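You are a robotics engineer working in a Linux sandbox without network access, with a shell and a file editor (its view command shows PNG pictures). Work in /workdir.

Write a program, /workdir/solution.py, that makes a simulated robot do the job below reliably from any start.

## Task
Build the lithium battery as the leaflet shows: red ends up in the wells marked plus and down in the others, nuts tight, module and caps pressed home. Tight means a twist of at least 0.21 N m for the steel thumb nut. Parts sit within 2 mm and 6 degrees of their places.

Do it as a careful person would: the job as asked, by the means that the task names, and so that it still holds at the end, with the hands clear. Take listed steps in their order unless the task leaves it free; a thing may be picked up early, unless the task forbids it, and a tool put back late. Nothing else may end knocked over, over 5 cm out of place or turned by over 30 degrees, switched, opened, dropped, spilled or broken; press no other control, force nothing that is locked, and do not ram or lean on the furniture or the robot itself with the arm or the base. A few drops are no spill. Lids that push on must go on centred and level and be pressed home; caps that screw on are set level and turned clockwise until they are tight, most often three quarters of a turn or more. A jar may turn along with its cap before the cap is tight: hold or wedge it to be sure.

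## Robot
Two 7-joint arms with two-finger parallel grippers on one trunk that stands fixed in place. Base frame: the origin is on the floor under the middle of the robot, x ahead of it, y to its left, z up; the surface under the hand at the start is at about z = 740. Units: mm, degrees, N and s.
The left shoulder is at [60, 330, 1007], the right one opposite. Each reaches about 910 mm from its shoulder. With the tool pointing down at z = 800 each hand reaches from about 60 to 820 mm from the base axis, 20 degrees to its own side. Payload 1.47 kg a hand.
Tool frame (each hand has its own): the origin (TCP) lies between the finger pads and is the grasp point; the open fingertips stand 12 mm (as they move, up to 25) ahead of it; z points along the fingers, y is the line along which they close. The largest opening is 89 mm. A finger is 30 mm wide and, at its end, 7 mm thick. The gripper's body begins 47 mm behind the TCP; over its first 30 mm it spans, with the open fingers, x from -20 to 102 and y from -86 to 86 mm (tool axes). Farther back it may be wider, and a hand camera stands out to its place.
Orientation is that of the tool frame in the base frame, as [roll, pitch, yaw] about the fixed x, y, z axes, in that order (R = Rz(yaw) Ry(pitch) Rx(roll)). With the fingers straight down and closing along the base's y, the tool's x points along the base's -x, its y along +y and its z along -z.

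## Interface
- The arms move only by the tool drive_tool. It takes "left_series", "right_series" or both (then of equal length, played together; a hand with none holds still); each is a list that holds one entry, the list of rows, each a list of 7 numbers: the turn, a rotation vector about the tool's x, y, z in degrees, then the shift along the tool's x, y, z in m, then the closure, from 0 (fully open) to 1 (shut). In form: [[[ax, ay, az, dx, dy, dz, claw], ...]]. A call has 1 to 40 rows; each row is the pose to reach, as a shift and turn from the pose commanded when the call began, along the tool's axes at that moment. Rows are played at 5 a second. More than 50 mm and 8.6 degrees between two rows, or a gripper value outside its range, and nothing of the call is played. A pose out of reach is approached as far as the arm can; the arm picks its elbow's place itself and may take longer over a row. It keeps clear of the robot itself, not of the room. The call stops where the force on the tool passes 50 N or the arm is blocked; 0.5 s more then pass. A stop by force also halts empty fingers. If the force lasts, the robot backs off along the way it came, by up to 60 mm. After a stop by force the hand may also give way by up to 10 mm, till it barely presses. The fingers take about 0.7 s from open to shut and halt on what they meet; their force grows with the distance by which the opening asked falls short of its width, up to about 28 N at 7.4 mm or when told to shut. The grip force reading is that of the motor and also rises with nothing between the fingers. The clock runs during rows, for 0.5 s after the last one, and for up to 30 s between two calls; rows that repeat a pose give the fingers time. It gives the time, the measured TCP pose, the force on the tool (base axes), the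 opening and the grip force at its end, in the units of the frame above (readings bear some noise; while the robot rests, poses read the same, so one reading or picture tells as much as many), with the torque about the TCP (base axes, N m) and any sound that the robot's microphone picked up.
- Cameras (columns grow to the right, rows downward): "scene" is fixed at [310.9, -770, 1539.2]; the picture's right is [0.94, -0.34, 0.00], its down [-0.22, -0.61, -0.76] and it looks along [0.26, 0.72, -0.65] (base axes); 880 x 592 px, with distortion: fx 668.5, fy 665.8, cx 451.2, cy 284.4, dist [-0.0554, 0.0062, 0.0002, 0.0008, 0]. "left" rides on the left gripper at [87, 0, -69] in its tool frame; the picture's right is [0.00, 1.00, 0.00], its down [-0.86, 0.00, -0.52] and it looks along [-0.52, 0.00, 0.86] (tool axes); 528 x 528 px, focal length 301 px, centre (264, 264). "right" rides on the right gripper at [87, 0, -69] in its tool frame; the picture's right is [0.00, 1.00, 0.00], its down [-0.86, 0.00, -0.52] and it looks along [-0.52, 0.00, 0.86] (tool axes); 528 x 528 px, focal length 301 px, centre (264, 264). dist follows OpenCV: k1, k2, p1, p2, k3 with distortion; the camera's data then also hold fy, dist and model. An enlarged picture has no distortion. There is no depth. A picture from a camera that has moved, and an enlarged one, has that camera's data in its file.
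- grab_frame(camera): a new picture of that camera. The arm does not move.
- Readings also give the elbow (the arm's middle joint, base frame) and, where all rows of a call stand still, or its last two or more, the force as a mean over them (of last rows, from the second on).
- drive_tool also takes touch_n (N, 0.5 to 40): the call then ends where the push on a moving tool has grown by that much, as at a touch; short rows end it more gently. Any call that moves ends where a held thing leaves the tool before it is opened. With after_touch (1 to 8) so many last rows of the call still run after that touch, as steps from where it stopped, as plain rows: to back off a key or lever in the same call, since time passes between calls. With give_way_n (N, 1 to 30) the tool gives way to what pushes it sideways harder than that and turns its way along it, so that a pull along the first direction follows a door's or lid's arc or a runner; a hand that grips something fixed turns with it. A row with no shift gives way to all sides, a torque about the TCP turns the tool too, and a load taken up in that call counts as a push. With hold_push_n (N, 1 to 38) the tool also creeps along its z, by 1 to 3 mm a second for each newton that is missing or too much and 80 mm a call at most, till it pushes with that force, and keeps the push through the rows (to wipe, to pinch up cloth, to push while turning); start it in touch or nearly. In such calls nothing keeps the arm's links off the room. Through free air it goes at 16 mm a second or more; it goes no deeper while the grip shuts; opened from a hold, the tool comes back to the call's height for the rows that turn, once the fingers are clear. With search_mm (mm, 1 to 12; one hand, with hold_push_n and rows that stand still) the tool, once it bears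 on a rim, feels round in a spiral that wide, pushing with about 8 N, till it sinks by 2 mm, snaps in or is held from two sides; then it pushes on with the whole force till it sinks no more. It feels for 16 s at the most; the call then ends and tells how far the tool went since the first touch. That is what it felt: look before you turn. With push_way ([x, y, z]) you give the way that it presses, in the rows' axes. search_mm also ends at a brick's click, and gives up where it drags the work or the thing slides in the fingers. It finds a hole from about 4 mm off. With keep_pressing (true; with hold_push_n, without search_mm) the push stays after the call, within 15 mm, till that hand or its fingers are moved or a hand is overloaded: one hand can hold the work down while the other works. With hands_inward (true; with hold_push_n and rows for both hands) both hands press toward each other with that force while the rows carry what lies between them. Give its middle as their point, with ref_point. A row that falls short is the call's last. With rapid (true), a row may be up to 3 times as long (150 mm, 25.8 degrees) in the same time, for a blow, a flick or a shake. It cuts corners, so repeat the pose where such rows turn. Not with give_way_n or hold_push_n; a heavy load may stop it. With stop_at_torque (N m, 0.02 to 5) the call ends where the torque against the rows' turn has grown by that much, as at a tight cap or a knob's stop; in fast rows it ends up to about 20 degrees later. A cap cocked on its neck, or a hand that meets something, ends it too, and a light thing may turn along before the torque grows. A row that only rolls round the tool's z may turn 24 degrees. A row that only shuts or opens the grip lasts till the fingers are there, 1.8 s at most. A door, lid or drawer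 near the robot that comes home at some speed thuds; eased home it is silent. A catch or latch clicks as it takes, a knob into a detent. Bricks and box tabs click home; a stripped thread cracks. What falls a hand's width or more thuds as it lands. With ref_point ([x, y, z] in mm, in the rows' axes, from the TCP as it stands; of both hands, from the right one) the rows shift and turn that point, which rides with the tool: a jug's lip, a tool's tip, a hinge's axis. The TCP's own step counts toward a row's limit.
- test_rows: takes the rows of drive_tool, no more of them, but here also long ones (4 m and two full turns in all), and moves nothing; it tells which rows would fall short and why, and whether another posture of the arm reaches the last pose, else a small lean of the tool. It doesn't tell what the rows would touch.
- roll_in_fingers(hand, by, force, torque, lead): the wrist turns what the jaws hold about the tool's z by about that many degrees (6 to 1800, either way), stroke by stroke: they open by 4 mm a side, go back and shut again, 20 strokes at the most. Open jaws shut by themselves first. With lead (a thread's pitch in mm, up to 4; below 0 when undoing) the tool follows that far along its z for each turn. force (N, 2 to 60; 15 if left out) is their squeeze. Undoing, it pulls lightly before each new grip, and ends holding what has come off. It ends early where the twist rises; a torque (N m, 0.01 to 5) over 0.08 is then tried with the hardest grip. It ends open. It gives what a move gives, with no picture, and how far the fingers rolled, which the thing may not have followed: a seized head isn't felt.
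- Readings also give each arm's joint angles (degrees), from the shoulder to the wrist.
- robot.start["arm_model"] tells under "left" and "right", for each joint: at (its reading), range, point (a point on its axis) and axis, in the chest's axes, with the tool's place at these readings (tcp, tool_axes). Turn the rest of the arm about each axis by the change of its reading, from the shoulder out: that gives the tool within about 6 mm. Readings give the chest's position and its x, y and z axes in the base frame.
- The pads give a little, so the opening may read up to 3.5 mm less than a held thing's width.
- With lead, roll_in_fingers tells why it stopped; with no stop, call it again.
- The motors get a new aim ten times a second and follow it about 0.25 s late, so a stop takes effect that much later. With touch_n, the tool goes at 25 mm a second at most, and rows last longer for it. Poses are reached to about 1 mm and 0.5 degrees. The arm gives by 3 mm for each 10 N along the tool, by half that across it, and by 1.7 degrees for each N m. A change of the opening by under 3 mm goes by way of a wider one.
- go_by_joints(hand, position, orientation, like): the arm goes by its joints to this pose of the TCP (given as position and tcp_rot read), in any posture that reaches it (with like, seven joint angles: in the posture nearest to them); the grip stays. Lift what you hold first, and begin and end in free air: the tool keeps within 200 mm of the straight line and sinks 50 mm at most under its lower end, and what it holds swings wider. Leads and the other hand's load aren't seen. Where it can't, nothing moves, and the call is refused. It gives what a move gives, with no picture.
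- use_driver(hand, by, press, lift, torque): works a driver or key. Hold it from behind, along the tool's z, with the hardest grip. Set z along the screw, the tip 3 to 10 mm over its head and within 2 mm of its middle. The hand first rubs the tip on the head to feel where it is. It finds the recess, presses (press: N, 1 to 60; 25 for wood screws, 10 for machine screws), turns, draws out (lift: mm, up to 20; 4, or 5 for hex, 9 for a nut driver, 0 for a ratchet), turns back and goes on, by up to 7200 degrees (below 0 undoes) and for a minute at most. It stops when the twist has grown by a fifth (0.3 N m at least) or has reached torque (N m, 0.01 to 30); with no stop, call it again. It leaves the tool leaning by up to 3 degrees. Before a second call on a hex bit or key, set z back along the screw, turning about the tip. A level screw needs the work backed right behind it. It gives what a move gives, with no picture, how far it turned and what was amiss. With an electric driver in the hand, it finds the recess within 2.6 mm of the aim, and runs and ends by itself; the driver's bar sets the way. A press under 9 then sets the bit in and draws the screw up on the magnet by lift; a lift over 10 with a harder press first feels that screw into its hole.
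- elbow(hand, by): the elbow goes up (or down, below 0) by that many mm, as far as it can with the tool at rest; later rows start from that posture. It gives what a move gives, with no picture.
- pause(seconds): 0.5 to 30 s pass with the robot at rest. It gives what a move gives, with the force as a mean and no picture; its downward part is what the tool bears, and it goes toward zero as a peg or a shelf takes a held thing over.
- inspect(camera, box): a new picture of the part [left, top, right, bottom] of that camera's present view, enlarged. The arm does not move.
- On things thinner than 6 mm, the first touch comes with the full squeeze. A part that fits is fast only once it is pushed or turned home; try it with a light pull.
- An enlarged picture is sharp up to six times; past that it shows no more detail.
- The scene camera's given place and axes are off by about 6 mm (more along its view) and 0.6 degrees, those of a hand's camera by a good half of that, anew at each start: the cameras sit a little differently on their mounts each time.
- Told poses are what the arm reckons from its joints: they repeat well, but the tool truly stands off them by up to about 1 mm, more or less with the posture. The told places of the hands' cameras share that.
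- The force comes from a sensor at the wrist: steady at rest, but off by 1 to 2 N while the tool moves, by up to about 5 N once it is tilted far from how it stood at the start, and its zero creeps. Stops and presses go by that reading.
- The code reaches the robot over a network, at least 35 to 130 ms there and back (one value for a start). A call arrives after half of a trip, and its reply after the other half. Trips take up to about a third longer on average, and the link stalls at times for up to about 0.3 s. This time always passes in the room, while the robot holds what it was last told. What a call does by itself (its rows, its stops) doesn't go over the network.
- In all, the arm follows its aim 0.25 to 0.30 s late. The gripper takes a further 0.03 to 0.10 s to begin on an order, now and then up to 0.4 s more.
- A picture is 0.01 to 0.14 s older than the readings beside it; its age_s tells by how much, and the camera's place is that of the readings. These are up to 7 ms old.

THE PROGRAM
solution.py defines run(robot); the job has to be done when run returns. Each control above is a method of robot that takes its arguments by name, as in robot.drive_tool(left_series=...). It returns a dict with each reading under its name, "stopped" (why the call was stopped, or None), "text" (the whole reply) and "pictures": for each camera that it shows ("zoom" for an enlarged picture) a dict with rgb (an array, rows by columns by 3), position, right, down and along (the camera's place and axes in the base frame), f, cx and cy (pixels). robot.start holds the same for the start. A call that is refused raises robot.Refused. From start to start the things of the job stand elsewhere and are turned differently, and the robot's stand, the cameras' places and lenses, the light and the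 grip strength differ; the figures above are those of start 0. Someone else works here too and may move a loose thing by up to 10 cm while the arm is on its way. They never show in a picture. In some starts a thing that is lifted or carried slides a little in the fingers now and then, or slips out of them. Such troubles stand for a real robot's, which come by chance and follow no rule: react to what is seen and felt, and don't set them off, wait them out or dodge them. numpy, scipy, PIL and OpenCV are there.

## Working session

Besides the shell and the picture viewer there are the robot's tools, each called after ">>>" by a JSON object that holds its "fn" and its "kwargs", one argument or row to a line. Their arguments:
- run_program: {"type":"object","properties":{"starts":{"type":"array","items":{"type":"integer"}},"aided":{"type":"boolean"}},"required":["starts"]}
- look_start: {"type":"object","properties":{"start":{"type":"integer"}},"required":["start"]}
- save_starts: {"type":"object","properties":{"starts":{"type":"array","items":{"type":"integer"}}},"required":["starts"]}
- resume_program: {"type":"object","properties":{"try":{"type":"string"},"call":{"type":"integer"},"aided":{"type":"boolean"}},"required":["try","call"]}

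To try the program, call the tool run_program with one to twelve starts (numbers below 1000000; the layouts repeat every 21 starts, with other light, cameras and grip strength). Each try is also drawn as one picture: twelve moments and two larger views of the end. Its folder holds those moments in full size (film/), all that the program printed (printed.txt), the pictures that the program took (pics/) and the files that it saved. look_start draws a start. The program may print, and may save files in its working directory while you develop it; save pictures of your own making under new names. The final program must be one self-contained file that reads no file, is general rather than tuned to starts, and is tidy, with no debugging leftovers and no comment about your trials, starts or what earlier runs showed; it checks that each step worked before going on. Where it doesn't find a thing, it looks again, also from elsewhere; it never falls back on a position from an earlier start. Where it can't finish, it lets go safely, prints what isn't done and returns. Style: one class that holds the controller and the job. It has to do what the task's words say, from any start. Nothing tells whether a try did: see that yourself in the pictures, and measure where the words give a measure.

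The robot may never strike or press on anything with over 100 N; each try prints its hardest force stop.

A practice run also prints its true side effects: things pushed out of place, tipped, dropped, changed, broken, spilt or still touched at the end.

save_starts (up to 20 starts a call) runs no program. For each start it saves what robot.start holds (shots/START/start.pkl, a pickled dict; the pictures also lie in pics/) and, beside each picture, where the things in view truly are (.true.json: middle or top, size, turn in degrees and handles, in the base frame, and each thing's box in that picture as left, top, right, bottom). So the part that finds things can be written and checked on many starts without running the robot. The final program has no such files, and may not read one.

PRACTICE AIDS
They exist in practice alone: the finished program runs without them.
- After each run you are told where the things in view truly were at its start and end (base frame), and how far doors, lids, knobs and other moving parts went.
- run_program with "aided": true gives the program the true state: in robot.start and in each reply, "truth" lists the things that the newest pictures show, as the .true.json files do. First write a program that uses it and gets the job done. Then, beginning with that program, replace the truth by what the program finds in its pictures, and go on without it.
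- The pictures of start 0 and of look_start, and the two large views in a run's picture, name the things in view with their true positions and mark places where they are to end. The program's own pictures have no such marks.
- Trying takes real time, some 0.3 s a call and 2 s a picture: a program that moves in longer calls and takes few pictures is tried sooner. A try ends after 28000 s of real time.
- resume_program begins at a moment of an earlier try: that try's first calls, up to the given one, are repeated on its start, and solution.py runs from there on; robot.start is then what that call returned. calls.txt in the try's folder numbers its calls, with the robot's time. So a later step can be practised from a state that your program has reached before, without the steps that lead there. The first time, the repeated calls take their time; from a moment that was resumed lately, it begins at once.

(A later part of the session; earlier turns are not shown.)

```bash
cd /workdir; cat src/b_core.py src/c_sight.py
```

```text
    def __init__(self, robot):
        self.robot, self.readings = robot, dict(robot.start)
        chest = shifted(robot.start["chest position"])
        chest[:3, :3] = np.transpose(robot.start["chest axes"])
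        self.arms, self.eye, self.mount, self.opening, self.aimed = {}, {}, {}, {}, {}
        self.bias, self.settled, self.snaps = {hand: np.zeros(3) for hand in HANDS}, False, 0
        for self.hand in HANDS:
            picture = robot.start["pictures"][self.hand]
            self.arms[self.hand] = arm_of(robot.start["arm_model"][self.hand], chest)
            self.eye[self.hand] = Record(pose=inverse(self.tool()) @ camera_of(picture), f=picture["f"],
                                         half=len(picture["rgb"]) / 2)
            self.mount[self.hand], self.opening[self.hand], self.aimed[self.hand] = np.eye(4), WIDEST, self.tool()
        self.things, self.shapes, self.to_come = [], dict(SHAPES), dict(COUNTS)
        self.load, self.holder, self.walls, self.offered = None, None, np.full(2, np.inf), False
        self.failures, self.surveys, self.done, self.called = [], 0, [], time.monotonic()

    # ------------------------------------------------------------ motion of the working hand

    def read(self, name):
        return np.array(self.readings[f"{self.hand}_{name}"], float)

    def tool(self):
        return frame(Rotation.from_euler("xyz", self.read("tcp_rot"), degrees=True).as_rotvec(degrees=True),
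                     self.read("position") + self.bias[self.hand])

    def call(self, control, aim=None, may_stop=False, **arguments):
        """Uses a control, keeps track of aim and load, and raises Trouble if the call is refused or cut short."""
        try:
            reply = getattr(self.robot, control)(**arguments)
        except self.robot.Refused as refusal:
            raise Refusal(f"{control} was refused: {refusal}")
        self.readings.update(reply)
        self.called = time.monotonic()
        self.snaps += "heard: snap" in reply["text"]
        self.settled = aim is None
        if reply["stopped"] or "hold_push_n" in arguments:
            aim = self.tool() @ shifted(-GIVE * (self.read("ft_force") @ self.tool()[:3, :3]))
        if aim is not None:
            self.aimed[self.hand] = aim
        if self.load:
            self.load.thing.pose = self.tool() @ self.load.pose
            if self.read("finger_gap") < max(self.load.way.width - 6, 0.8) or "left the" in str(reply["stopped"]):
                lost, self.load = self.load.thing, None
                self.forget(lost)
                raise Trouble(f"the {lost.kind} slipped out of the fingers")
        if reply["stopped"] and not may_stop:
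            raise Trouble(f"the {self.hand} hand was stopped: {reply['stopped']}")
        return reply

    def stay_in_touch(self):
        """Keeps the link to the robot alive during long computations."""
        if time.monotonic() - self.called > 15:
            self.call("pause", seconds=0.5)

    def drive(self, rows, gap=None, **options):
        """Plays rows of turns and shifts (mm) from the pose aimed at last, with an opening of the fingers."""
        gap = self.opening[self.hand] = self.opening[self.hand] if gap is None else gap
        series = [[*np.multiply(row, [1, 1, 1, 1e-3, 1e-3, 1e-3]).tolist(), float(1 - gap / WIDEST)] for row in rows]
        aim = self.aimed[self.hand] @ frame(rows[-1][:3], rows[-1][3:])
        return self.call("drive_tool", aim, bool(options), **{f"{self.hand}_series": [series]}, **options)

    def move(self, *tools, step=45.0, dwell=0, **options):
        """Drives the tool along straight lines through the poses, `step` mm a row."""
        rows, last = [], np.eye(4)
        for pose in inverse(self.aimed[self.hand]) @ np.array(tools):
            turn, shift = turn_of(inverse(last) @ pose), pose[:3, 3] - last[:3, 3]
            shares = np.linspace(0, 1, int(max(length(shift) / step, length(turn) / 8)) + 2)[1:, None]
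            between, last = shifted(shares * shift) @ last @ frame(shares * turn), pose
            rows += [*np.c_[turn_of(between), between[:, :3, 3]]]
        return self.drive(rows + rows[-1:] * dwell, **options)

    def feel(self, *tools, force=4, step=4.5):
        """Moves slowly through the poses till something is touched; returns how far above the last one it ends."""
        self.move(*tools, step=step, touch_n=force)
        return self.tool()[2, 3] - tools[-1][2, 3]

    def press(self, force, **options):
        """Pushes straight down with a force, and eases off again."""
        self.drive(np.zeros((6, 6)), hold_push_n=force, push_way=(-self.tool()[2, :3]).tolist(), **options)
        self.move(self.tool())

    def open_to(self, gap):
        if gap != self.opening[self.hand]:
            self.drive(np.zeros((1, 6)), gap)

    def go(self, joints, tool=None):
        """Goes to a posture by the joints, or by rows along the same way if that is refused."""
        arm, start = self.arms[self.hand], self.read("joint angles")
        tool = tool_of(arm, joints) if tool is None else tool
        try:
            self.call("go_by_joints", tool, hand=self.hand, position=(tool[:3, 3] - self.bias[self.hand]).tolist(),
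                      like=joints.tolist(), orientation=Rotation.from_matrix(tool[:3, :3]).as_euler("xyz", degrees=True).tolist())
        except Refusal:
            way = np.r_[tool_of(arm, np.linspace(start, joints, int(abs(joints - start).max() / 5) + 2))[1:-1], [tool]]
            for stretch in np.array_split(way, len(way) // 10 + 1):
                self.move(*stretch)

    def outside(self):
        """Points on the hand and its load, in the tool's axes."""
        points = hand_points(float(self.read("finger_gap")))
        load = [placed(self.load.pose, self.load.thing.shape.hull)] if self.load else []
        return np.vstack([points.fingers, points.front, points.back, *load])

    def travel(self, tool):
        """Goes to a tool pose through free air, in an arch if the straight way is too low."""
        arm, start = self.arms[self.hand], self.read("joint angles")
        end, points, relief = postures(arm, tool), self.outside(), self.relief_without(self.load and self.load.thing)
        if np.isnan(end[0]):
            raise Trouble(f"the {self.hand} hand cannot reach {tool[:3, 3].round()}")
        routes, margins = [[]] + [[(start + end) / 2 - arch * np.eye(7)[1]] for arch in (6, 14, 26)], []
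        for route in routes:
            path = np.linspace([start, *route], [*route, end], 70).reshape(-1, 7)
            margins.append(min(clearance(relief, tool_of(arm, path), points, 12).min(),
                               self.room(self.hand, path, relief).min() + 25,
                               np.interp(self.spacing(self.hand, path).min(), (-100, 0), (1, 14))))
        if max(margins) < 0:
            raise Trouble(f"no free way leads to {tool[:3, 3].round()}")
        for joints in routes[np.argmax(margins)]:
            self.go(joints)
        self.go(end, tool)

    def rest(self):
        self.travel(tool_of(self.arms[self.hand], self.arms[self.hand].rest))

    def use(self, hand):
        """Makes a hand the working one; the other goes to rest."""
        if hand != self.hand:
            self.rest()
            self.hand = hand

    # ------------------------------------------------------------ sight

    def make_view(self, picture, hand, tool, gap):
        """A picture in log RGB with its camera's pose; the hand's own pixels are blanked."""
        view = Record(hand=hand, tool=tool, told=camera_of(picture), f=float(picture["f"]), centre=np.float32([picture["cx"], picture["cy"]]) - 0.5,
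                      image=np.log(cv2.GaussianBlur(picture["rgb"].astype(np.float32), (0, 0), 0.8) + 10))
        solids = np.r_[finger_solids(gap), hand_solids(gap)[:7]] + [0, 0, 0, 1, 1, 1, 0]
        return self.blanked(view, [placed(tool, skin([solid], 8)) for solid in solids])

    def blanked(self, view, clouds):
        """The view without the pixels that clouds of points span."""
        blank, back = np.zeros(view.image.shape[:2], np.uint8), inverse(self.camera(view))
        for points in clouds:
            points = placed(back, points)
            pixels = np.clip(self.pixels(view, points[points[:, 2] > 10]), -3e4, 3e4)
            if len(pixels):
                cv2.fillConvexPoly(blank, cv2.convexHull(pixels.astype(np.int32)), 1)
        return Record(**{**vars(view), "image": np.where(blank[..., None], np.float32(np.nan), view.image)})

    def camera(self, view):
        return view.told @ self.mount[view.hand]

    @staticmethod
    def pixels(view, points):
        return points[..., :2] * (view.f / np.maximum(points[..., 2:], 1e-3)) + view.centre

    def colours(self, view, points):
        """The picture's log RGB at points in the camera's axes; nan where it shows nothing."""
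        pixels = self.pixels(view, points.reshape(-1, 3)).astype(np.float32)
        padded = np.resize(np.clip(pixels, -9, 9999), (len(pixels) // 1024 + 1, 1024, 2))
        values = cv2.remap(view.image, padded, None, cv2.INTER_LINEAR, borderValue=(np.nan,) * 3)
        return values.reshape(-1, 3)[:len(pixels)].reshape(points.shape)

    def hidden(self, view, points, things):
        """Which points lie behind the things."""
        eye, covered = self.camera(view)[:3, 3], np.zeros(len(points), bool)
        for thing in things:
            back = inverse(thing.pose)
            covered |= (entry(thing.shape.solids, placed(back, eye), spun(back, points - eye), 0.5) < 1).any(0)
        return covered

    @staticmethod
    def outline(samples, eyes, slack=0):
        """For eyes in a shape's axes: which samples show or nearly so, where, and their outward directions."""
        point, tangent, normal, behind = (samples[:, i:i + 3] for i in (0, 3, 6, 9))
        sight = eyes[..., None, :] - point
        shows = ((sight * normal).sum(-1) >= -slack) & ((sight * behind).sum(-1) <= slack)
        outward = np.cross(tangent, sight)
        outward /= length(outward)[..., None] + 1e-9
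        return shows, point + outward * samples[:, 15:], outward

    @staticmethod
    def contrast(step, colour):
        """How well steps in relative brightness per channel go with the colours of their edges."""
        along = np.einsum("...i,...i", step, np.float32(colour))
        if colour.any(-1).all():
            return along
        return np.where(colour.any(-1), along, 1.5 * np.sqrt(np.einsum("...i,...i", step, step)))

    def evidence(self, model, turns, spots, views, reach):
        """How well the outline stands out for each spot and turn, comparing points `reach` inside and outside it."""
        samples = model.samples[np.linspace(0, len(model.samples) - 1, min(len(model.samples), 160)).astype(int)]
        (total, count), tiles = np.zeros((2, len(spots), len(turns))), (spots[:, :2] // 80) @ [1, 1000]
        bulk = model.solids[:4]
        for view in views:
            self.stay_in_touch()
            back = inverse(self.camera(view))
            centres, local = placed(back, spots).astype(np.float32), back @ turns
            local[:, :3, 3] -= back[:3, 3]
            aside = abs(self.pixels(view, centres) - len(view.image) / 2).max(1)
            inside = aside < len(view.image) / 2 + view.f * model.size / abs(centres[:, 2])
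            for tile in np.unique(tiles[inside]):
                batch = np.flatnonzero(inside & (tiles == tile))
                eyes = inverse(shifted(centres[batch].mean(0)) @ local)[:, :3, 3]
                shows, points, outward = self.outline(samples, eyes)
                eyes = eyes[np.nonzero(shows)[0]]
                shows[shows] = (entry(bulk, eyes, points[shows] - eyes, 0.5) > 1).all(0)
                rows, columns = np.nonzero(shows)
                points, outward = placed(local, points)[shows], spun(local, outward)[shows]
                inner, outer = (self.colours(view, centres[batch, None] + np.float32(points + side * outward))
                                for side in (-reach, reach))
                gain = np.clip(self.contrast(inner - outer, samples[columns, 12:15]), 0, 1)
                per_turn = np.eye(len(turns), dtype=np.float32)[rows]
                total[batch] += np.nan_to_num(gain) @ per_turn
                count[batch] += np.isfinite(gain) @ per_turn
        return total / (count + 0.4 * len(samples))

    def match_edges(self, thing, view, reach, visible):
        """Looks across the outline for the picture's edges: points, directions, offsets, strengths, pixel sizes."""
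        camera = self.camera(view)
        shows, points, outward = self.outline(thing.shape.samples, placed(inverse(thing.pose), camera[:3, 3]))
        shows &= visible
        points, outward = placed(thing.pose, points[shows]), spun(thing.pose, outward[shows])
        local, across = placed(inverse(camera), points), spun(inverse(camera), outward)
        pixel = abs(local[:, 2]) / view.f
        stride = np.maximum(reach / 10, 0.4 * pixel)[:, None]
        steps = np.arange(-13, 14)
        profile = np.exp(self.colours(view, local[:, None] + (stride * steps)[..., None] * across[:, None]))
        seen = np.isfinite(profile[:, 9:18]).all((1, 2))
        profile, stride = profile[seen], stride[seen]
        change = (profile[:, :-4] - profile[:, 4:]) / np.nanmean(profile, 1, keepdims=True)
        strength = np.nan_to_num(self.contrast(change, thing.shape.samples[shows][seen][:, None, 12:15]))
        before, at, after = strength[:, :-2], strength[:, 1:-1], strength[:, 2:]
        peaks = np.where((at >= before) & (at >= after), np.clip(at, 0, 0.8) / (1 + (steps[3:-3] / 8) ** 2), 0)
        pick = np.arange(len(peaks)), peaks.argmax(1)
        between = (before - after)[pick] / np.minimum(2 * (before - 2 * at + after)[pick], -1e-6)
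        offset = (steps[3:-3][pick[1]] + np.clip(between, -0.5, 0.5)) * stride[:, 0]
        return points[seen], outward[seen], offset, np.clip((peaks[pick] - 0.05) / 0.15, 0, 1), pixel[seen]

    def unhidden(self, thing, view, others):
        eye = placed(inverse(thing.pose), self.camera(view)[:3, 3])
        shows, points, _ = self.outline(thing.shape.samples, eye, 8)
        points = placed(thing.pose, points)
        shows &= np.isfinite(self.colours(view, placed(inverse(self.camera(view)), points))[:, 0])
        if shows.any():
            near = [t for t in others if t is not thing
                    and length(t.pose[:2, 3] - thing.pose[:2, 3]) < t.shape.size + thing.shape.size + 100]
            shows[shows] = ~self.hidden(view, points[shows], near + [thing])
        return shows

    def fit(self, things, views, reach, doubt=(20, 20, 20, 20, 20, 20), axes=np.eye(4), hand=None):
        """Draws the things' outlines onto the pictures' edges, and with `hand` corrects that camera's mount too.

        `doubt` says how far each pose may be off: shifts and turns about the given axes.
        Each thing gets its `quality` (the share of its outline found), `seen` and `merit`.
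        """
        self.stay_in_touch()
        starts, size = [thing.pose for thing in things], 6 * len(things) + 6
        stiffness = np.kron(np.eye(2), axes[:3, :3]) @ np.diag(np.array(doubt, float) ** -2) @ np.kron(np.eye(2), axes[:3, :3].T)
        reaches = [reach, reach] + list(np.geomspace(reach, 0.8, int(1.5 * np.log2(reach)) + 2)[1:])
        for turn, reach in enumerate(reaches + [0.8]):
            if turn in (0, len(reaches) - 1):
                visible = [[self.unhidden(thing, view, self.things) for view in views] for thing in things]
            rows, found = [np.zeros((0, size + 3))], [[np.zeros(0)] for _ in things]
            for i, thing in enumerate(things):
                for view, mask in zip(views, visible[i]):
                    if not mask.any():
                        continue
                    points, outward, offset, strength, pixel = self.match_edges(thing, view, reach, mask)
                    row = np.zeros((len(points), size + 3))
                    row[:, 6 * i:6 * i + 6] = np.c_[outward, np.radians(np.cross(points - thing.pose[:3, 3], outward))]
                    if view.hand == hand:
                        back = inverse(self.camera(view))
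                        across = spun(back, outward)
                        row[:, -9:-3] = -np.c_[across, np.radians(np.cross(placed(back, points), across))]
                    row[:, -3:] = np.c_[offset, strength, np.hypot(0.6 * pixel, 0.15)]
                    rows.append(row)
                    found[i].append(strength * (abs(offset) < 0.45 + 1.2 * pixel))
            if turn == len(reaches):
                break
            rows = np.vstack(rows)
            slope, (offset, strength, noise) = rows[:, :-3], rows[:, -3:].T
            prior, pull = np.eye(size) * 1e-2, np.zeros(size)
            for i, (thing, start) in enumerate(zip(things, starts)):
                part = slice(6 * i, 6 * i + 6)
                prior[part, part] = 10 * stiffness
                pull[part] = 10 * stiffness @ np.r_[start[:3, 3] - thing.pose[:3, 3], turn_of(start @ inverse(thing.pose))]
            step, noise = np.zeros(size), np.maximum(noise, reach / 5)
            for _ in range(5):
                weight = strength / (noise ** 2 + (offset - slope @ step) ** 2)
                step = np.linalg.solve(slope.T * weight @ slope + prior, slope.T @ (weight * offset) + pull)
            for thing, move in zip(things, step.reshape(-1, 6)):
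                thing.pose = shifted(move[:3]) @ about(thing.pose, move[3:], thing.pose[:3, 3])
            if hand:
                self.mount[hand] = self.mount[hand] @ frame(step[-3:], step[-6:-3])
        for thing, hits in zip(things, map(np.concatenate, found)):
            thing.seen, thing.quality = len(hits), hits.sum() / max(len(hits), 1)
            thing.merit = thing.seen * thing.quality ** 4
```

```bash
cd /workdir; cat src/d_find.py src/e_look.py src/f_plan.py
```

```text
    def floor(self, points):
        """The height of the bare table or tray under points."""
        board, on_tray = SHAPES["tray"].solids[0], np.ones(points.shape[:-1], bool)
        for tray in self.of_kind("tray"):
            on_tray = (abs(placed(inverse(tray.pose), points)[..., :2]) < board[3:5]).all(-1)
        return TABLE + 2 * board[5] * on_tray

    def of_kind(self, kind):
        return [thing for thing in self.things if thing.kind == kind]

    def forget(self, thing):
        self.things = [other for other in self.things if other is not thing]

    def stands_out(self, model, spots, views):
        """How much more of the model's cue colour each spot shows than its surroundings."""
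        around = turned(Z, np.arange(0, 360, 45))[:, :3, 0]
        probes = np.r_[[0 * Z], around[::2] * model.step, around * 1.25 * model.size]
        strength = np.zeros((len(views), len(spots)))
        for view, row in zip(views, strength):
            points = placed(inverse(self.camera(view)), spots)
            inside = np.flatnonzero(np.isfinite(self.colours(view, points)[:, 0]))
            values = self.colours(view, points[inside, None] + spun(inverse(self.camera(view)), probes))
            steps = self.contrast(values[:, :5, None] - values[:, None, 5:], model.cue)
            row[inside] = np.nan_to_num(np.sort(steps, -1)[..., 2]).max(-1)
        return np.sort(strength, 0)[-2:].sum(0)

    def candidates(self, kind, views, centre, radius):
        """The spots near a point and the turns in which a thing may rest, and how well each pair explains the views."""
        model = self.shapes[kind]
        spots = lattice(*[c + np.arange(-r, r + 1, model.step) for c, r in zip(centre, np.resize(radius, 2))], [0.0])
        spots[:, 2] = self.floor(spots) if kind not in ("tray", "leaflet") else TABLE
        turns, weights = model.rests.copy(), 1
        turns[:, 2, 3] = -spun(turns, model.hull)[..., 2].min(1)
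        known = [(thing.kind, placed(thing.pose, corners)) for thing in self.things for corners in thing.shape.corners]
        known = [points for name, points in known if name != "tray" or points[:, 2].max() > TRAY_TOP + 8]
        views = [self.blanked(view, known) for view in views]
        if model.cue is not None:
            spots = spots[under(relief_of(self.things), spots, 6) < spots[:, 2] + 12.5]
            cues = self.stands_out(model, spots + turns[:, 2, 3].mean() * Z, views)
            best = np.argsort(-cues)[:min(150000 // len(turns), (cues > 0.3).sum())]
            spots, weights = spots[best], np.sqrt(np.clip(cues[best, None], 1, 6))
        return spots, turns, weights * self.evidence(model, turns, spots, views, 0.7 * model.step)

    def search(self, kind, views, centre, radius, count=1):
        """Up to `count` further things of a kind that the views show within `radius` of a point."""
        model, trials, found = self.shapes[kind], [], []
        spots, turns, scores = self.candidates(kind, views, centre, radius)
        axes = turns[:, :3, [2] if model.rotary else [0, 2]].swapaxes(1, 2)
        for tries in range(14 + 2 * count):
            enough = tries > (1 if model.size > 100 else 2 + 2 * count) and sum(t.quality > 0.7 for t in trials) >= count
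            if enough or scores.max(initial=0) < 0.1:
                break
            near = np.flatnonzero(length(spots - spots[scores.max(1).argmax()]) < 0.5 * model.size + 2 * model.step)
            local, least, rivals = scores[near], 0.6 * scores.max(), []
            scores[near] = 0
            while len(rivals) < (6 if count < 3 else 3) and local.max() > least:
                spot, turn = np.unravel_index(local.argmax(), local.shape)
                rivals.append(self.polish(kind, shifted(spots[near[spot]]) @ turns[turn], views))
                same_place = length((spots[near] - spots[near[spot]]) * (1, 1, 9)) < 30
                local[np.ix_(same_place, angle_between(axes, axes[turn]).max(1) < 32)] = 0
            trials += sorted(filter(self.possible, rivals), key=lambda thing: thing.merit)[-1:]
        for trial in sorted(trials, key=lambda trial: -trial.merit):
            if len(found) < count and not any(self.overlap(trial, thing) for thing in found):
                found.append(trial)
        return found

    def polish(self, kind, pose, views):
        """Refines a rough pose on its rest, or off it where that fits clearly better."""
        model = self.shapes[kind]
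        spots = pose[:3, 3] + lattice(*[np.linspace(-0.6, 0.6, 5) * model.step] * 2, [0])
        turns = turned(Z, np.linspace(-1, 1, 7) * np.degrees(1.2 * model.step / model.size)) @ shifted(-pose[:3, 3]) @ pose
        scores = self.evidence(model, turns, spots, views, 0.4 * model.step)
        spot, turn = np.unravel_index(scores.argmax(), scores.shape)
        thing = Record(kind=kind, shape=model, pose=shifted(spots[spot]) @ turns[turn], examined=False)
        self.fit([thing], views, 0.6 * model.step, RESTING)
        if model.size < 100 and 0.25 < thing.quality < 0.85:
            leaning = Record(**vars(thing))
            self.fit([leaning], views, model.step, LOOSE)
            if leaning.quality > max(thing.quality + 0.12, 0.6):
                return leaning
        return thing

    def possible(self, thing):
        return thing.quality > 0.45 and thing.seen > 12 and not any(self.overlap(thing, other) for other in self.things)

    @staticmethod
    def overlap(thing, other):
        """Whether a good part of a thing lies inside another."""
        points = placed(inverse(other.pose) @ thing.pose, 0.7 * thing.shape.hull)
        solids = other.shape.solids[:1 if other.kind == "tray" else None, None]
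        offsets = abs(points - solids[..., :3]) / solids[..., 3:6]
        inside = (offsets < 1).all(-1) & (length(offsets[..., :2]) * solids[..., 6] < 1)
        return inside.any(0).mean() > 0.12


    def follow(self, thing, views, reach=4, doubt=RESTING, axes=np.eye(4), least=0.5):
        """Refits a thing where it was.  True if it is there, False if not, None if the views show too little of it."""
        before = thing.pose
        self.fit([thing], views, reach, doubt, axes)
        if thing.seen < 20 or thing.quality < least:
            thing.pose = before
        return None if thing.seen < 20 else bool(thing.quality >= least)

    # ------------------------------------------------------------ looking around

    def look(self, centre=None, radius=None):
        """A view from the working hand's camera, enlarged to a ball around a point if one is given."""
        if not self.settled:
            self.call("pause", seconds=0.5)
        eye = self.eye[self.hand]
        middle, half = np.full(2, eye.half), eye.half
        if centre is not None:
            local = placed(inverse(self.tool() @ eye.pose @ self.mount[self.hand]), centre)
            half = int(np.clip(eye.f * radius / local[2], eye.half / 6, eye.half))
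            middle = np.clip(middle + local[:2] * eye.f / local[2], half, 2 * eye.half - half).round()
        box = np.r_[middle - half, middle + half].astype(int).tolist()
        picture = self.call("inspect", camera=self.hand, box=box)["pictures"]["zoom"]
        return self.make_view(picture, self.hand, self.tool(), float(self.read("finger_gap")))

    def look_at(self, thing, margin=30):
        return self.look(thing.pose[:3, 3], thing.shape.size + margin)

    def bearing(self, point):
        """The heading in which the arm stretches out toward a point."""
        return np.degrees(np.arctan2(*(point - self.arms[self.hand].points[1])[1::-1]))

    def aim(self, target, distance, heading, tilt, thing=None):
        """Points the camera at a target from a free and unhidden place, near to a wished heading and tilt.

        The heading counts from the way that the arm stretches out.
        """
        arm, eye, relief = self.arms[self.hand], self.eye[self.hand].pose, self.relief_without(thing)
        choices = lattice(np.arange(-120, 121, 15), np.arange(-15, 61, 7.5))
        tools = tool_at(target, self.bearing(target) + choices[:, 0], choices[:, 1]) @ shifted(-placed(eye, distance * Z))
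        joints = postures(arm, tools)
        tools, choices, joints = (values[np.isfinite(joints[:, 0])] for values in (tools, choices, joints))
        sight = np.linspace(target, (tools @ eye)[:, :3, 3], 40)[3:]
        free = ((clearance(relief_of(self.things), tools, self.outside(), 20) > 25)
                & (self.room(self.hand, joints, relief) > 10) & (self.spacing(self.hand, joints) > 10))
        if not free.any():
            raise Trouble(f"the {self.hand} camera cannot be aimed at {target.round()}")
        cost = length((choices - (heading, tilt)) / (30, 15)) + 4 * (under(relief, sight, 8) > sight[..., 2]).any(0)
        self.travel(tools[free][cost[free].argmin()])

    def use_nearer(self, point):
        if length((point - self.arms[self.hand].points[1])[:2]) > 560:
            self.use(min(HANDS, key=lambda hand: length(point - self.arms[hand].points[1])))

    def find_station(self):
        """Takes both arms out of their first postures, finds holder and lid, and calibrates the cameras on them."""
        self.hand = "right"
        self.go(postures(self.arms["right"], tool_at((450, -200, 1190), 0, 10)))
        self.hand = "left"
        self.go(self.read("joint angles") + (20, 0, 0, 0, 0, 0, 30))
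        self.go(postures(self.arms["left"], tool_at((520, 200, 1100))))
        self.go(self.arms["left"].rest)
        self.hand, views = "right", []
        for place in ((450, -200, 1190), (560, -60, 1150), (400, 0, 1150), (600, -250, 1150)):
            if views:
                self.travel(tool_at(place, 0, 10))
            views.append(self.look())
            self.things = []
            for holder in self.search("holder", views, (590, -10), 200):
                self.things = [holder]
                self.things += self.search("lid", views, placed(holder.pose, -160 * X)[:2], 170)
            if len(self.things) == 2:
                break
        else:
            raise Trouble("the holder and its lid were not found")
        self.holder, lid = self.things
        self.walls = self.holder.pose[:2, 3] + (355, 575)
        for hand in HANDS[::-1]:
            self.use(hand)
            views = []
            for thing, heading, tilt in ((lid, 90, 7), (lid, 0, 0), (self.holder, 0, 38), (lid, -90, 7)):
                self.aim(thing.pose[:3, 3] + 20 * Z, 330, heading, tilt, thing)
                views.append(self.look_at(thing, 60))
            for reach in (10, 4):
                for thing in self.things:
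                    thing.pose = levelled(thing.pose, TRAY_TOP)
                self.fit(self.things, views, reach, RESTING, hand=hand)
            self.align_readings(views)

    def align_readings(self, views):
        """Splits the offset between told camera and told tool into the camera's place and a bias of the readings."""
        slopes = np.vstack([np.c_[view.tool[:3, :3], X, Y] for view in views])
        offsets = np.concatenate([(view.told - view.tool)[:3, 3] for view in views])
        self.eye[self.hand].pose[:3, 3], self.bias[self.hand][:2] = np.split(np.linalg.lstsq(slopes, offsets)[0], [3])

    def survey(self):
        """Looks over the whole table, from other places each time, and brings the list of things up to date."""
        self.surveys += 1
        views, middle = [], self.holder.pose[:3, 3] - 55 * X
        for tray in self.of_kind("tray"):
            middle = tray.pose[:3, 3] + 20 * X
        for hand in (self.hand, OTHER[self.hand]):
            self.use(hand)
            centre = middle + np.sign(self.arms[hand].points[1, 1]) * 225 * Y
            for heading, tilt in ((55, 12), (-55, 12)) if self.surveys % 2 else ((0, 0), (self.surveys % 4 * 100 - 100, 30)):
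                self.aim(centre + 90 * Z, 450, heading, tilt)
                views += [self.look()] + [self.look(centre + offset, 140) for offset in lattice((-120, 120), (-120, 120), [0])]
        for thing in list(self.things):
            if thing is not self.holder and self.follow(thing, views) is False:
                self.forget(thing)
        self.find_holder(views)
        for kind, count in self.to_come.items():
            offset, radius = {"tray": (-20, 130), "leaflet": (240, (90, 350))}.get(kind, (0, (270, 500)))
            if len(self.of_kind(kind)) < count:
                self.things += self.search(kind, views, (middle + offset * X)[:2], radius, count - len(self.of_kind(kind)))

    def find_parts(self):
        """Surveys the table till all parts are known, three times at most."""
        for _ in range(3):
            self.survey()
            if all(len(self.of_kind(kind)) == count for kind, count in self.to_come.items()):
                return
        if not self.of_kind("tray"):
            raise Trouble("the tray was not found")

    def find_holder(self, views):
        """Follows the holder with all that is built on it, and looks around for it if it has been moved."""
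        self.holder.pose = levelled(self.holder.pose, TRAY_TOP)
        there = self.follow(self.holder, views)
        if there is False:
            self.forget(self.holder)
            found = self.search("holder", views, self.holder.pose[:2, 3], 130)
            self.things.append(self.holder)
            if not found:
                raise Trouble("the holder is not where it was")
            self.holder.pose = found[0].pose
        return there is not None

    def examine(self, thing):
        """Finds out from close by how a small part lies."""
        place, views = thing.pose[:3, 3], []
        self.use_nearer(place)
        self.forget(thing)
        for wishes, least in ((((50, 0), (-50, 0)), 0.78), (((-110, 7), (0, 45), (110, 7)), 0.52)):
            for heading, tilt in wishes:
                self.aim(place, 250, heading, tilt)
                views.append(self.look(place, thing.shape.size + 45))
            self.fit([thing], views, 4, LOOSE)
            for rival in self.search(thing.kind, views, place[:2], 20):
                if rival.quality > thing.quality - 0.12:
                    thing.pose, thing.quality, thing.seen = rival.pose, rival.quality, rival.seen
            if thing.quality > least and self.possible(thing):
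                thing.examined = True
                return self.things.append(thing)
        raise Trouble(f"the {thing.kind} is not where it was")

    # ------------------------------------------------------------ planning

    def room(self, hand, joints, relief):
        """By how much each posture keeps the arm off the things and the walls."""
        points = bones(self.arms[hand], joints)
        above = points[:, 2:7, 2] - under(relief, points[:, 2:7], 45) - 50
        return np.c_[above, (self.walls - points[..., :2]).min(2)].min(1)

    def spacing(self, hand, joints):
        """By how much each posture keeps the arm off the resting one."""
        apart = length(bones(self.arms[hand], joints)[:, :, None] - self.arms[OTHER[hand]].resting)
        return (apart - np.r_[GIRTHS, [65] * 5] - GIRTHS[:, None] - 30).min((1, 2))

    def effort(self, hand, tools, points, relief, lift):
        """What it costs to come straight down to each tool pose, to take a part and to put one down; inf if it can't."""
        arm, keep = self.arms[hand], np.arange(len(tools))
        for passes in (lambda poses: clearance(relief, poses, points.tips, 2) > -3.5,
                       lambda poses: np.isfinite(postures(arm, poses) + postures(arm, raised(poses, lift)))[:, 0],
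                       lambda poses: clearance(relief, poses, points.back, 10) > 5,
                       lambda poses: clearance(relief, poses, points.front, 5) > 3,
                       lambda poses: self.room(hand, postures(arm, poses), relief) > 0,
                       lambda poses: self.room(hand, postures(arm, raised(poses, lift)), relief) > -10,
                       lambda poses: self.spacing(hand, postures(arm, raised(poses, lift))) > -10):
            keep = keep[passes(tools[keep])] if len(keep) else keep
        costs, tools = np.full((2, len(tools)), np.inf), tools[keep]
        joints = postures(arm, tools).T
        near, around = (clearance(relief, tools, points.fingers, margin) for margin in (2, 6))
        lean = angle_between(tools[:, :3, 2], -Z) / 55
        cost = (lean + lean ** 3 + 3 * abs(tools[:, 2, 1]) + (joints[0] / 65) ** 4 + (36 / joints[3]) ** 4
                + (joints[4] / 110) ** 2 + (15 / joints[5]) ** 2 + (joints[6] / 130) ** 4
                + 0.7 * (around < np.minimum(near - 3, 1.5)) + 0.25 * np.clip(3.5 - near, 0, 9)
                + 1.5 * (clearance(relief, tools, points.front, 10) < 7)
                + np.maximum(1 - self.spacing(hand, joints.T) / 40, 0))
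        for failed in self.failures:
            cost += 4 * (length((tools - failed)[:, :3, 3]) < 25) * (length((tools - failed)[:, :3, :3]).max(1) < 0.4)
        costs[:, keep] = np.where(near > [[1.5], [-3.5]], cost, np.inf)
        return costs

    @staticmethod
    def twins(kind, pose):
        """The poses that look the same as this one; a round part that lies gets some with a level y axis."""
        if SHAPES[kind].rotary and abs(pose[2, 2]) < 0.97:
            pose = pose @ turned(Z, np.degrees(np.arctan2(pose[2, 1], pose[2, 0])))
        return pose @ TWINS[kind]

    @staticmethod
    def lift(kind, pose):
        """How far a part is raised from a pose before it is carried off."""
        return max(CRUISE - placed(pose, SHAPES[kind].hull)[:, 2].min(), 50)

    def efforts(self, kind, pose, relief, wanted=True, limits=(69, 999), askew=0.62):
        """The costs of holding a part in a pose, by purpose (take, put), twin, hand and grip."""
        self.stay_in_touch()
        twins, tables = self.twins(kind, pose), []
        sizes = np.cumsum([len(way.grips) for way in PINCHES[kind]])
        for way, chosen in zip(PINCHES[kind], np.split(np.broadcast_to(wanted, (2, sizes[-1])), sizes[:-1], 1)):
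            upward = np.moveaxis(twins[:, 2, :3] @ way.grips[:, :3, :3], 0, 1)
            sound = ((-upward[..., 2] > np.cos(np.radians(limits[0]))) & (abs(upward[..., 1]) < askew)
                     & (abs(inverse(way.grips)[:, 0, 3]) < limits[1]))
            tables.append(np.full((2, len(twins), 2, len(way.grips)), np.inf))
            for side, hand in enumerate(HANDS):
                twin, grip = np.nonzero(sound & chosen[side])
                if len(grip):
                    tables[-1][:, twin, side, grip] = way.costs[grip] / 2 + self.effort(
                        hand, twins[twin] @ way.grips[grip], way.points, relief, self.lift(kind, pose))
        return np.concatenate(tables, -1)

    def parks(self, kind, relief, near):
        """Poses in which a part can be set down on free, even ground."""
        model, poses = SHAPES[kind], []
        spots = placed(self.of_kind("tray")[0].pose, lattice(np.arange(-145, 200, 15), np.arange(-450, 451, 15), [0]))
        spots[:, 2] = self.floor(spots)
        ring = turned(Z, np.arange(0, 360, 45))[:, :3, 0]
        spots = spots[(self.floor(spots[:, None] + 22 * ring) == spots[:, 2:]).all(1)
                      & (under(relief, spots, 22) < spots[:, 2] + 1)]
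        merit = sum(under(relief, spots, margin) < spots[:, 2] + 13 for margin in (30, 45, 60, 80, 100))
        merit = merit - length(spots[:, :2] - near[:2]) / 150
        for _ in range(20):
            spot = spots[merit.argmax()]
            merit[length(spots - spot) < 75] = -np.inf
            for turn in PARK_TURNS[kind]:
                pose = shifted(spot - spun(turn, model.hull)[:, 2].min() * Z) @ turn
                points = placed(pose, model.hull)
                if (under(relief, points, 6) < spot[2] + 1).all() and (self.floor(points) == spot[2]).all():
                    poses.append(pose)
        return poses

    def plan(self, things, goal, handicaps=(0,), ahead=()):
        """The first move of the cheapest way that brings one of the things to the goal, with stops if need be.

        `ahead` lists what will have been built by then; given that, the move is always one to a stop.
        """
        kind = things[0].kind
        relief = relief_of([*ahead, *(t for t in self.things if t.kind != kind or length((t.pose - goal)[:2, 3]) > 20)])
        reliefs = [self.relief_without(thing) for thing in things]
        finish = self.efforts(kind, goal, relief, limits=LEAN_LIMITS[kind])[0].min(0)
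        starts = np.array([self.efforts(kind, thing.pose, around)[0].min(0) + handicap
                           for thing, around, handicap in zip(things, reliefs, handicaps)])
        starts[:, HANDS.index(OTHER[self.hand])] += 0.7
        stops, puts, parks, middle = [goal], np.array([finish]), None, (things[np.argmin(handicaps)].pose + goal)[:3, 3] / 2
        for depth, wanted in enumerate((None, np.isfinite(finish) | np.isfinite(starts).any(0), True)):
            if depth:
                parks = parks or self.parks(kind, relief, middle)
                tables = np.array([self.efforts(kind, park, relief, wanted, askew=0.2 if SHAPES[kind].rotary else 0.62).min(1) for park in parks])
                takes, sets = np.moveaxis(tables.reshape(-1, 2, *finish.shape), 1, 0)
                sets = sets + length(np.reshape(parks, (-1, 1, 1, 4, 4))[..., :3, 3] - middle) / 400
                stops, puts = [goal] + parks, np.r_[finish[None], sets + np.inf]
                for _ in range(depth ** 2):
                    puts[1:] = sets + (takes + puts.min(0)).min((1, 2), keepdims=True) + REGRIP_COST
            if ahead:
                puts[0] = np.inf
            totals = starts + puts.min(0)
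            if totals.min() < min(handicaps) + 9 + 12 * depth:
                break
        if not np.isfinite(totals.min()):
            raise Trouble(f"no way was found to bring the {kind} to its place")
        which, side, grip = np.unravel_index(totals.argmin(), totals.shape)
        stop, only = puts[:, side, grip].argmin(), np.zeros(finish.shape, bool)
        only[side, grip] = True
        ends = [self.twins(kind, pose)[self.efforts(kind, pose, reliefs[which], only)[purpose, :, side, grip].argmin()]
                for purpose, pose in enumerate((things[which].pose, stops[stop]))]
        way, grip = [(way, pose) for way in PINCHES[kind] for pose in way.grips][grip]
        return Record(thing=things[which], hand=HANDS[side], way=way, grip=grip, start=ends[0], end=ends[1],
                      final=stop == 0, cost=totals.min())

    def relief_without(self, thing):
        return relief_of([other for other in self.things if other is not thing])
```

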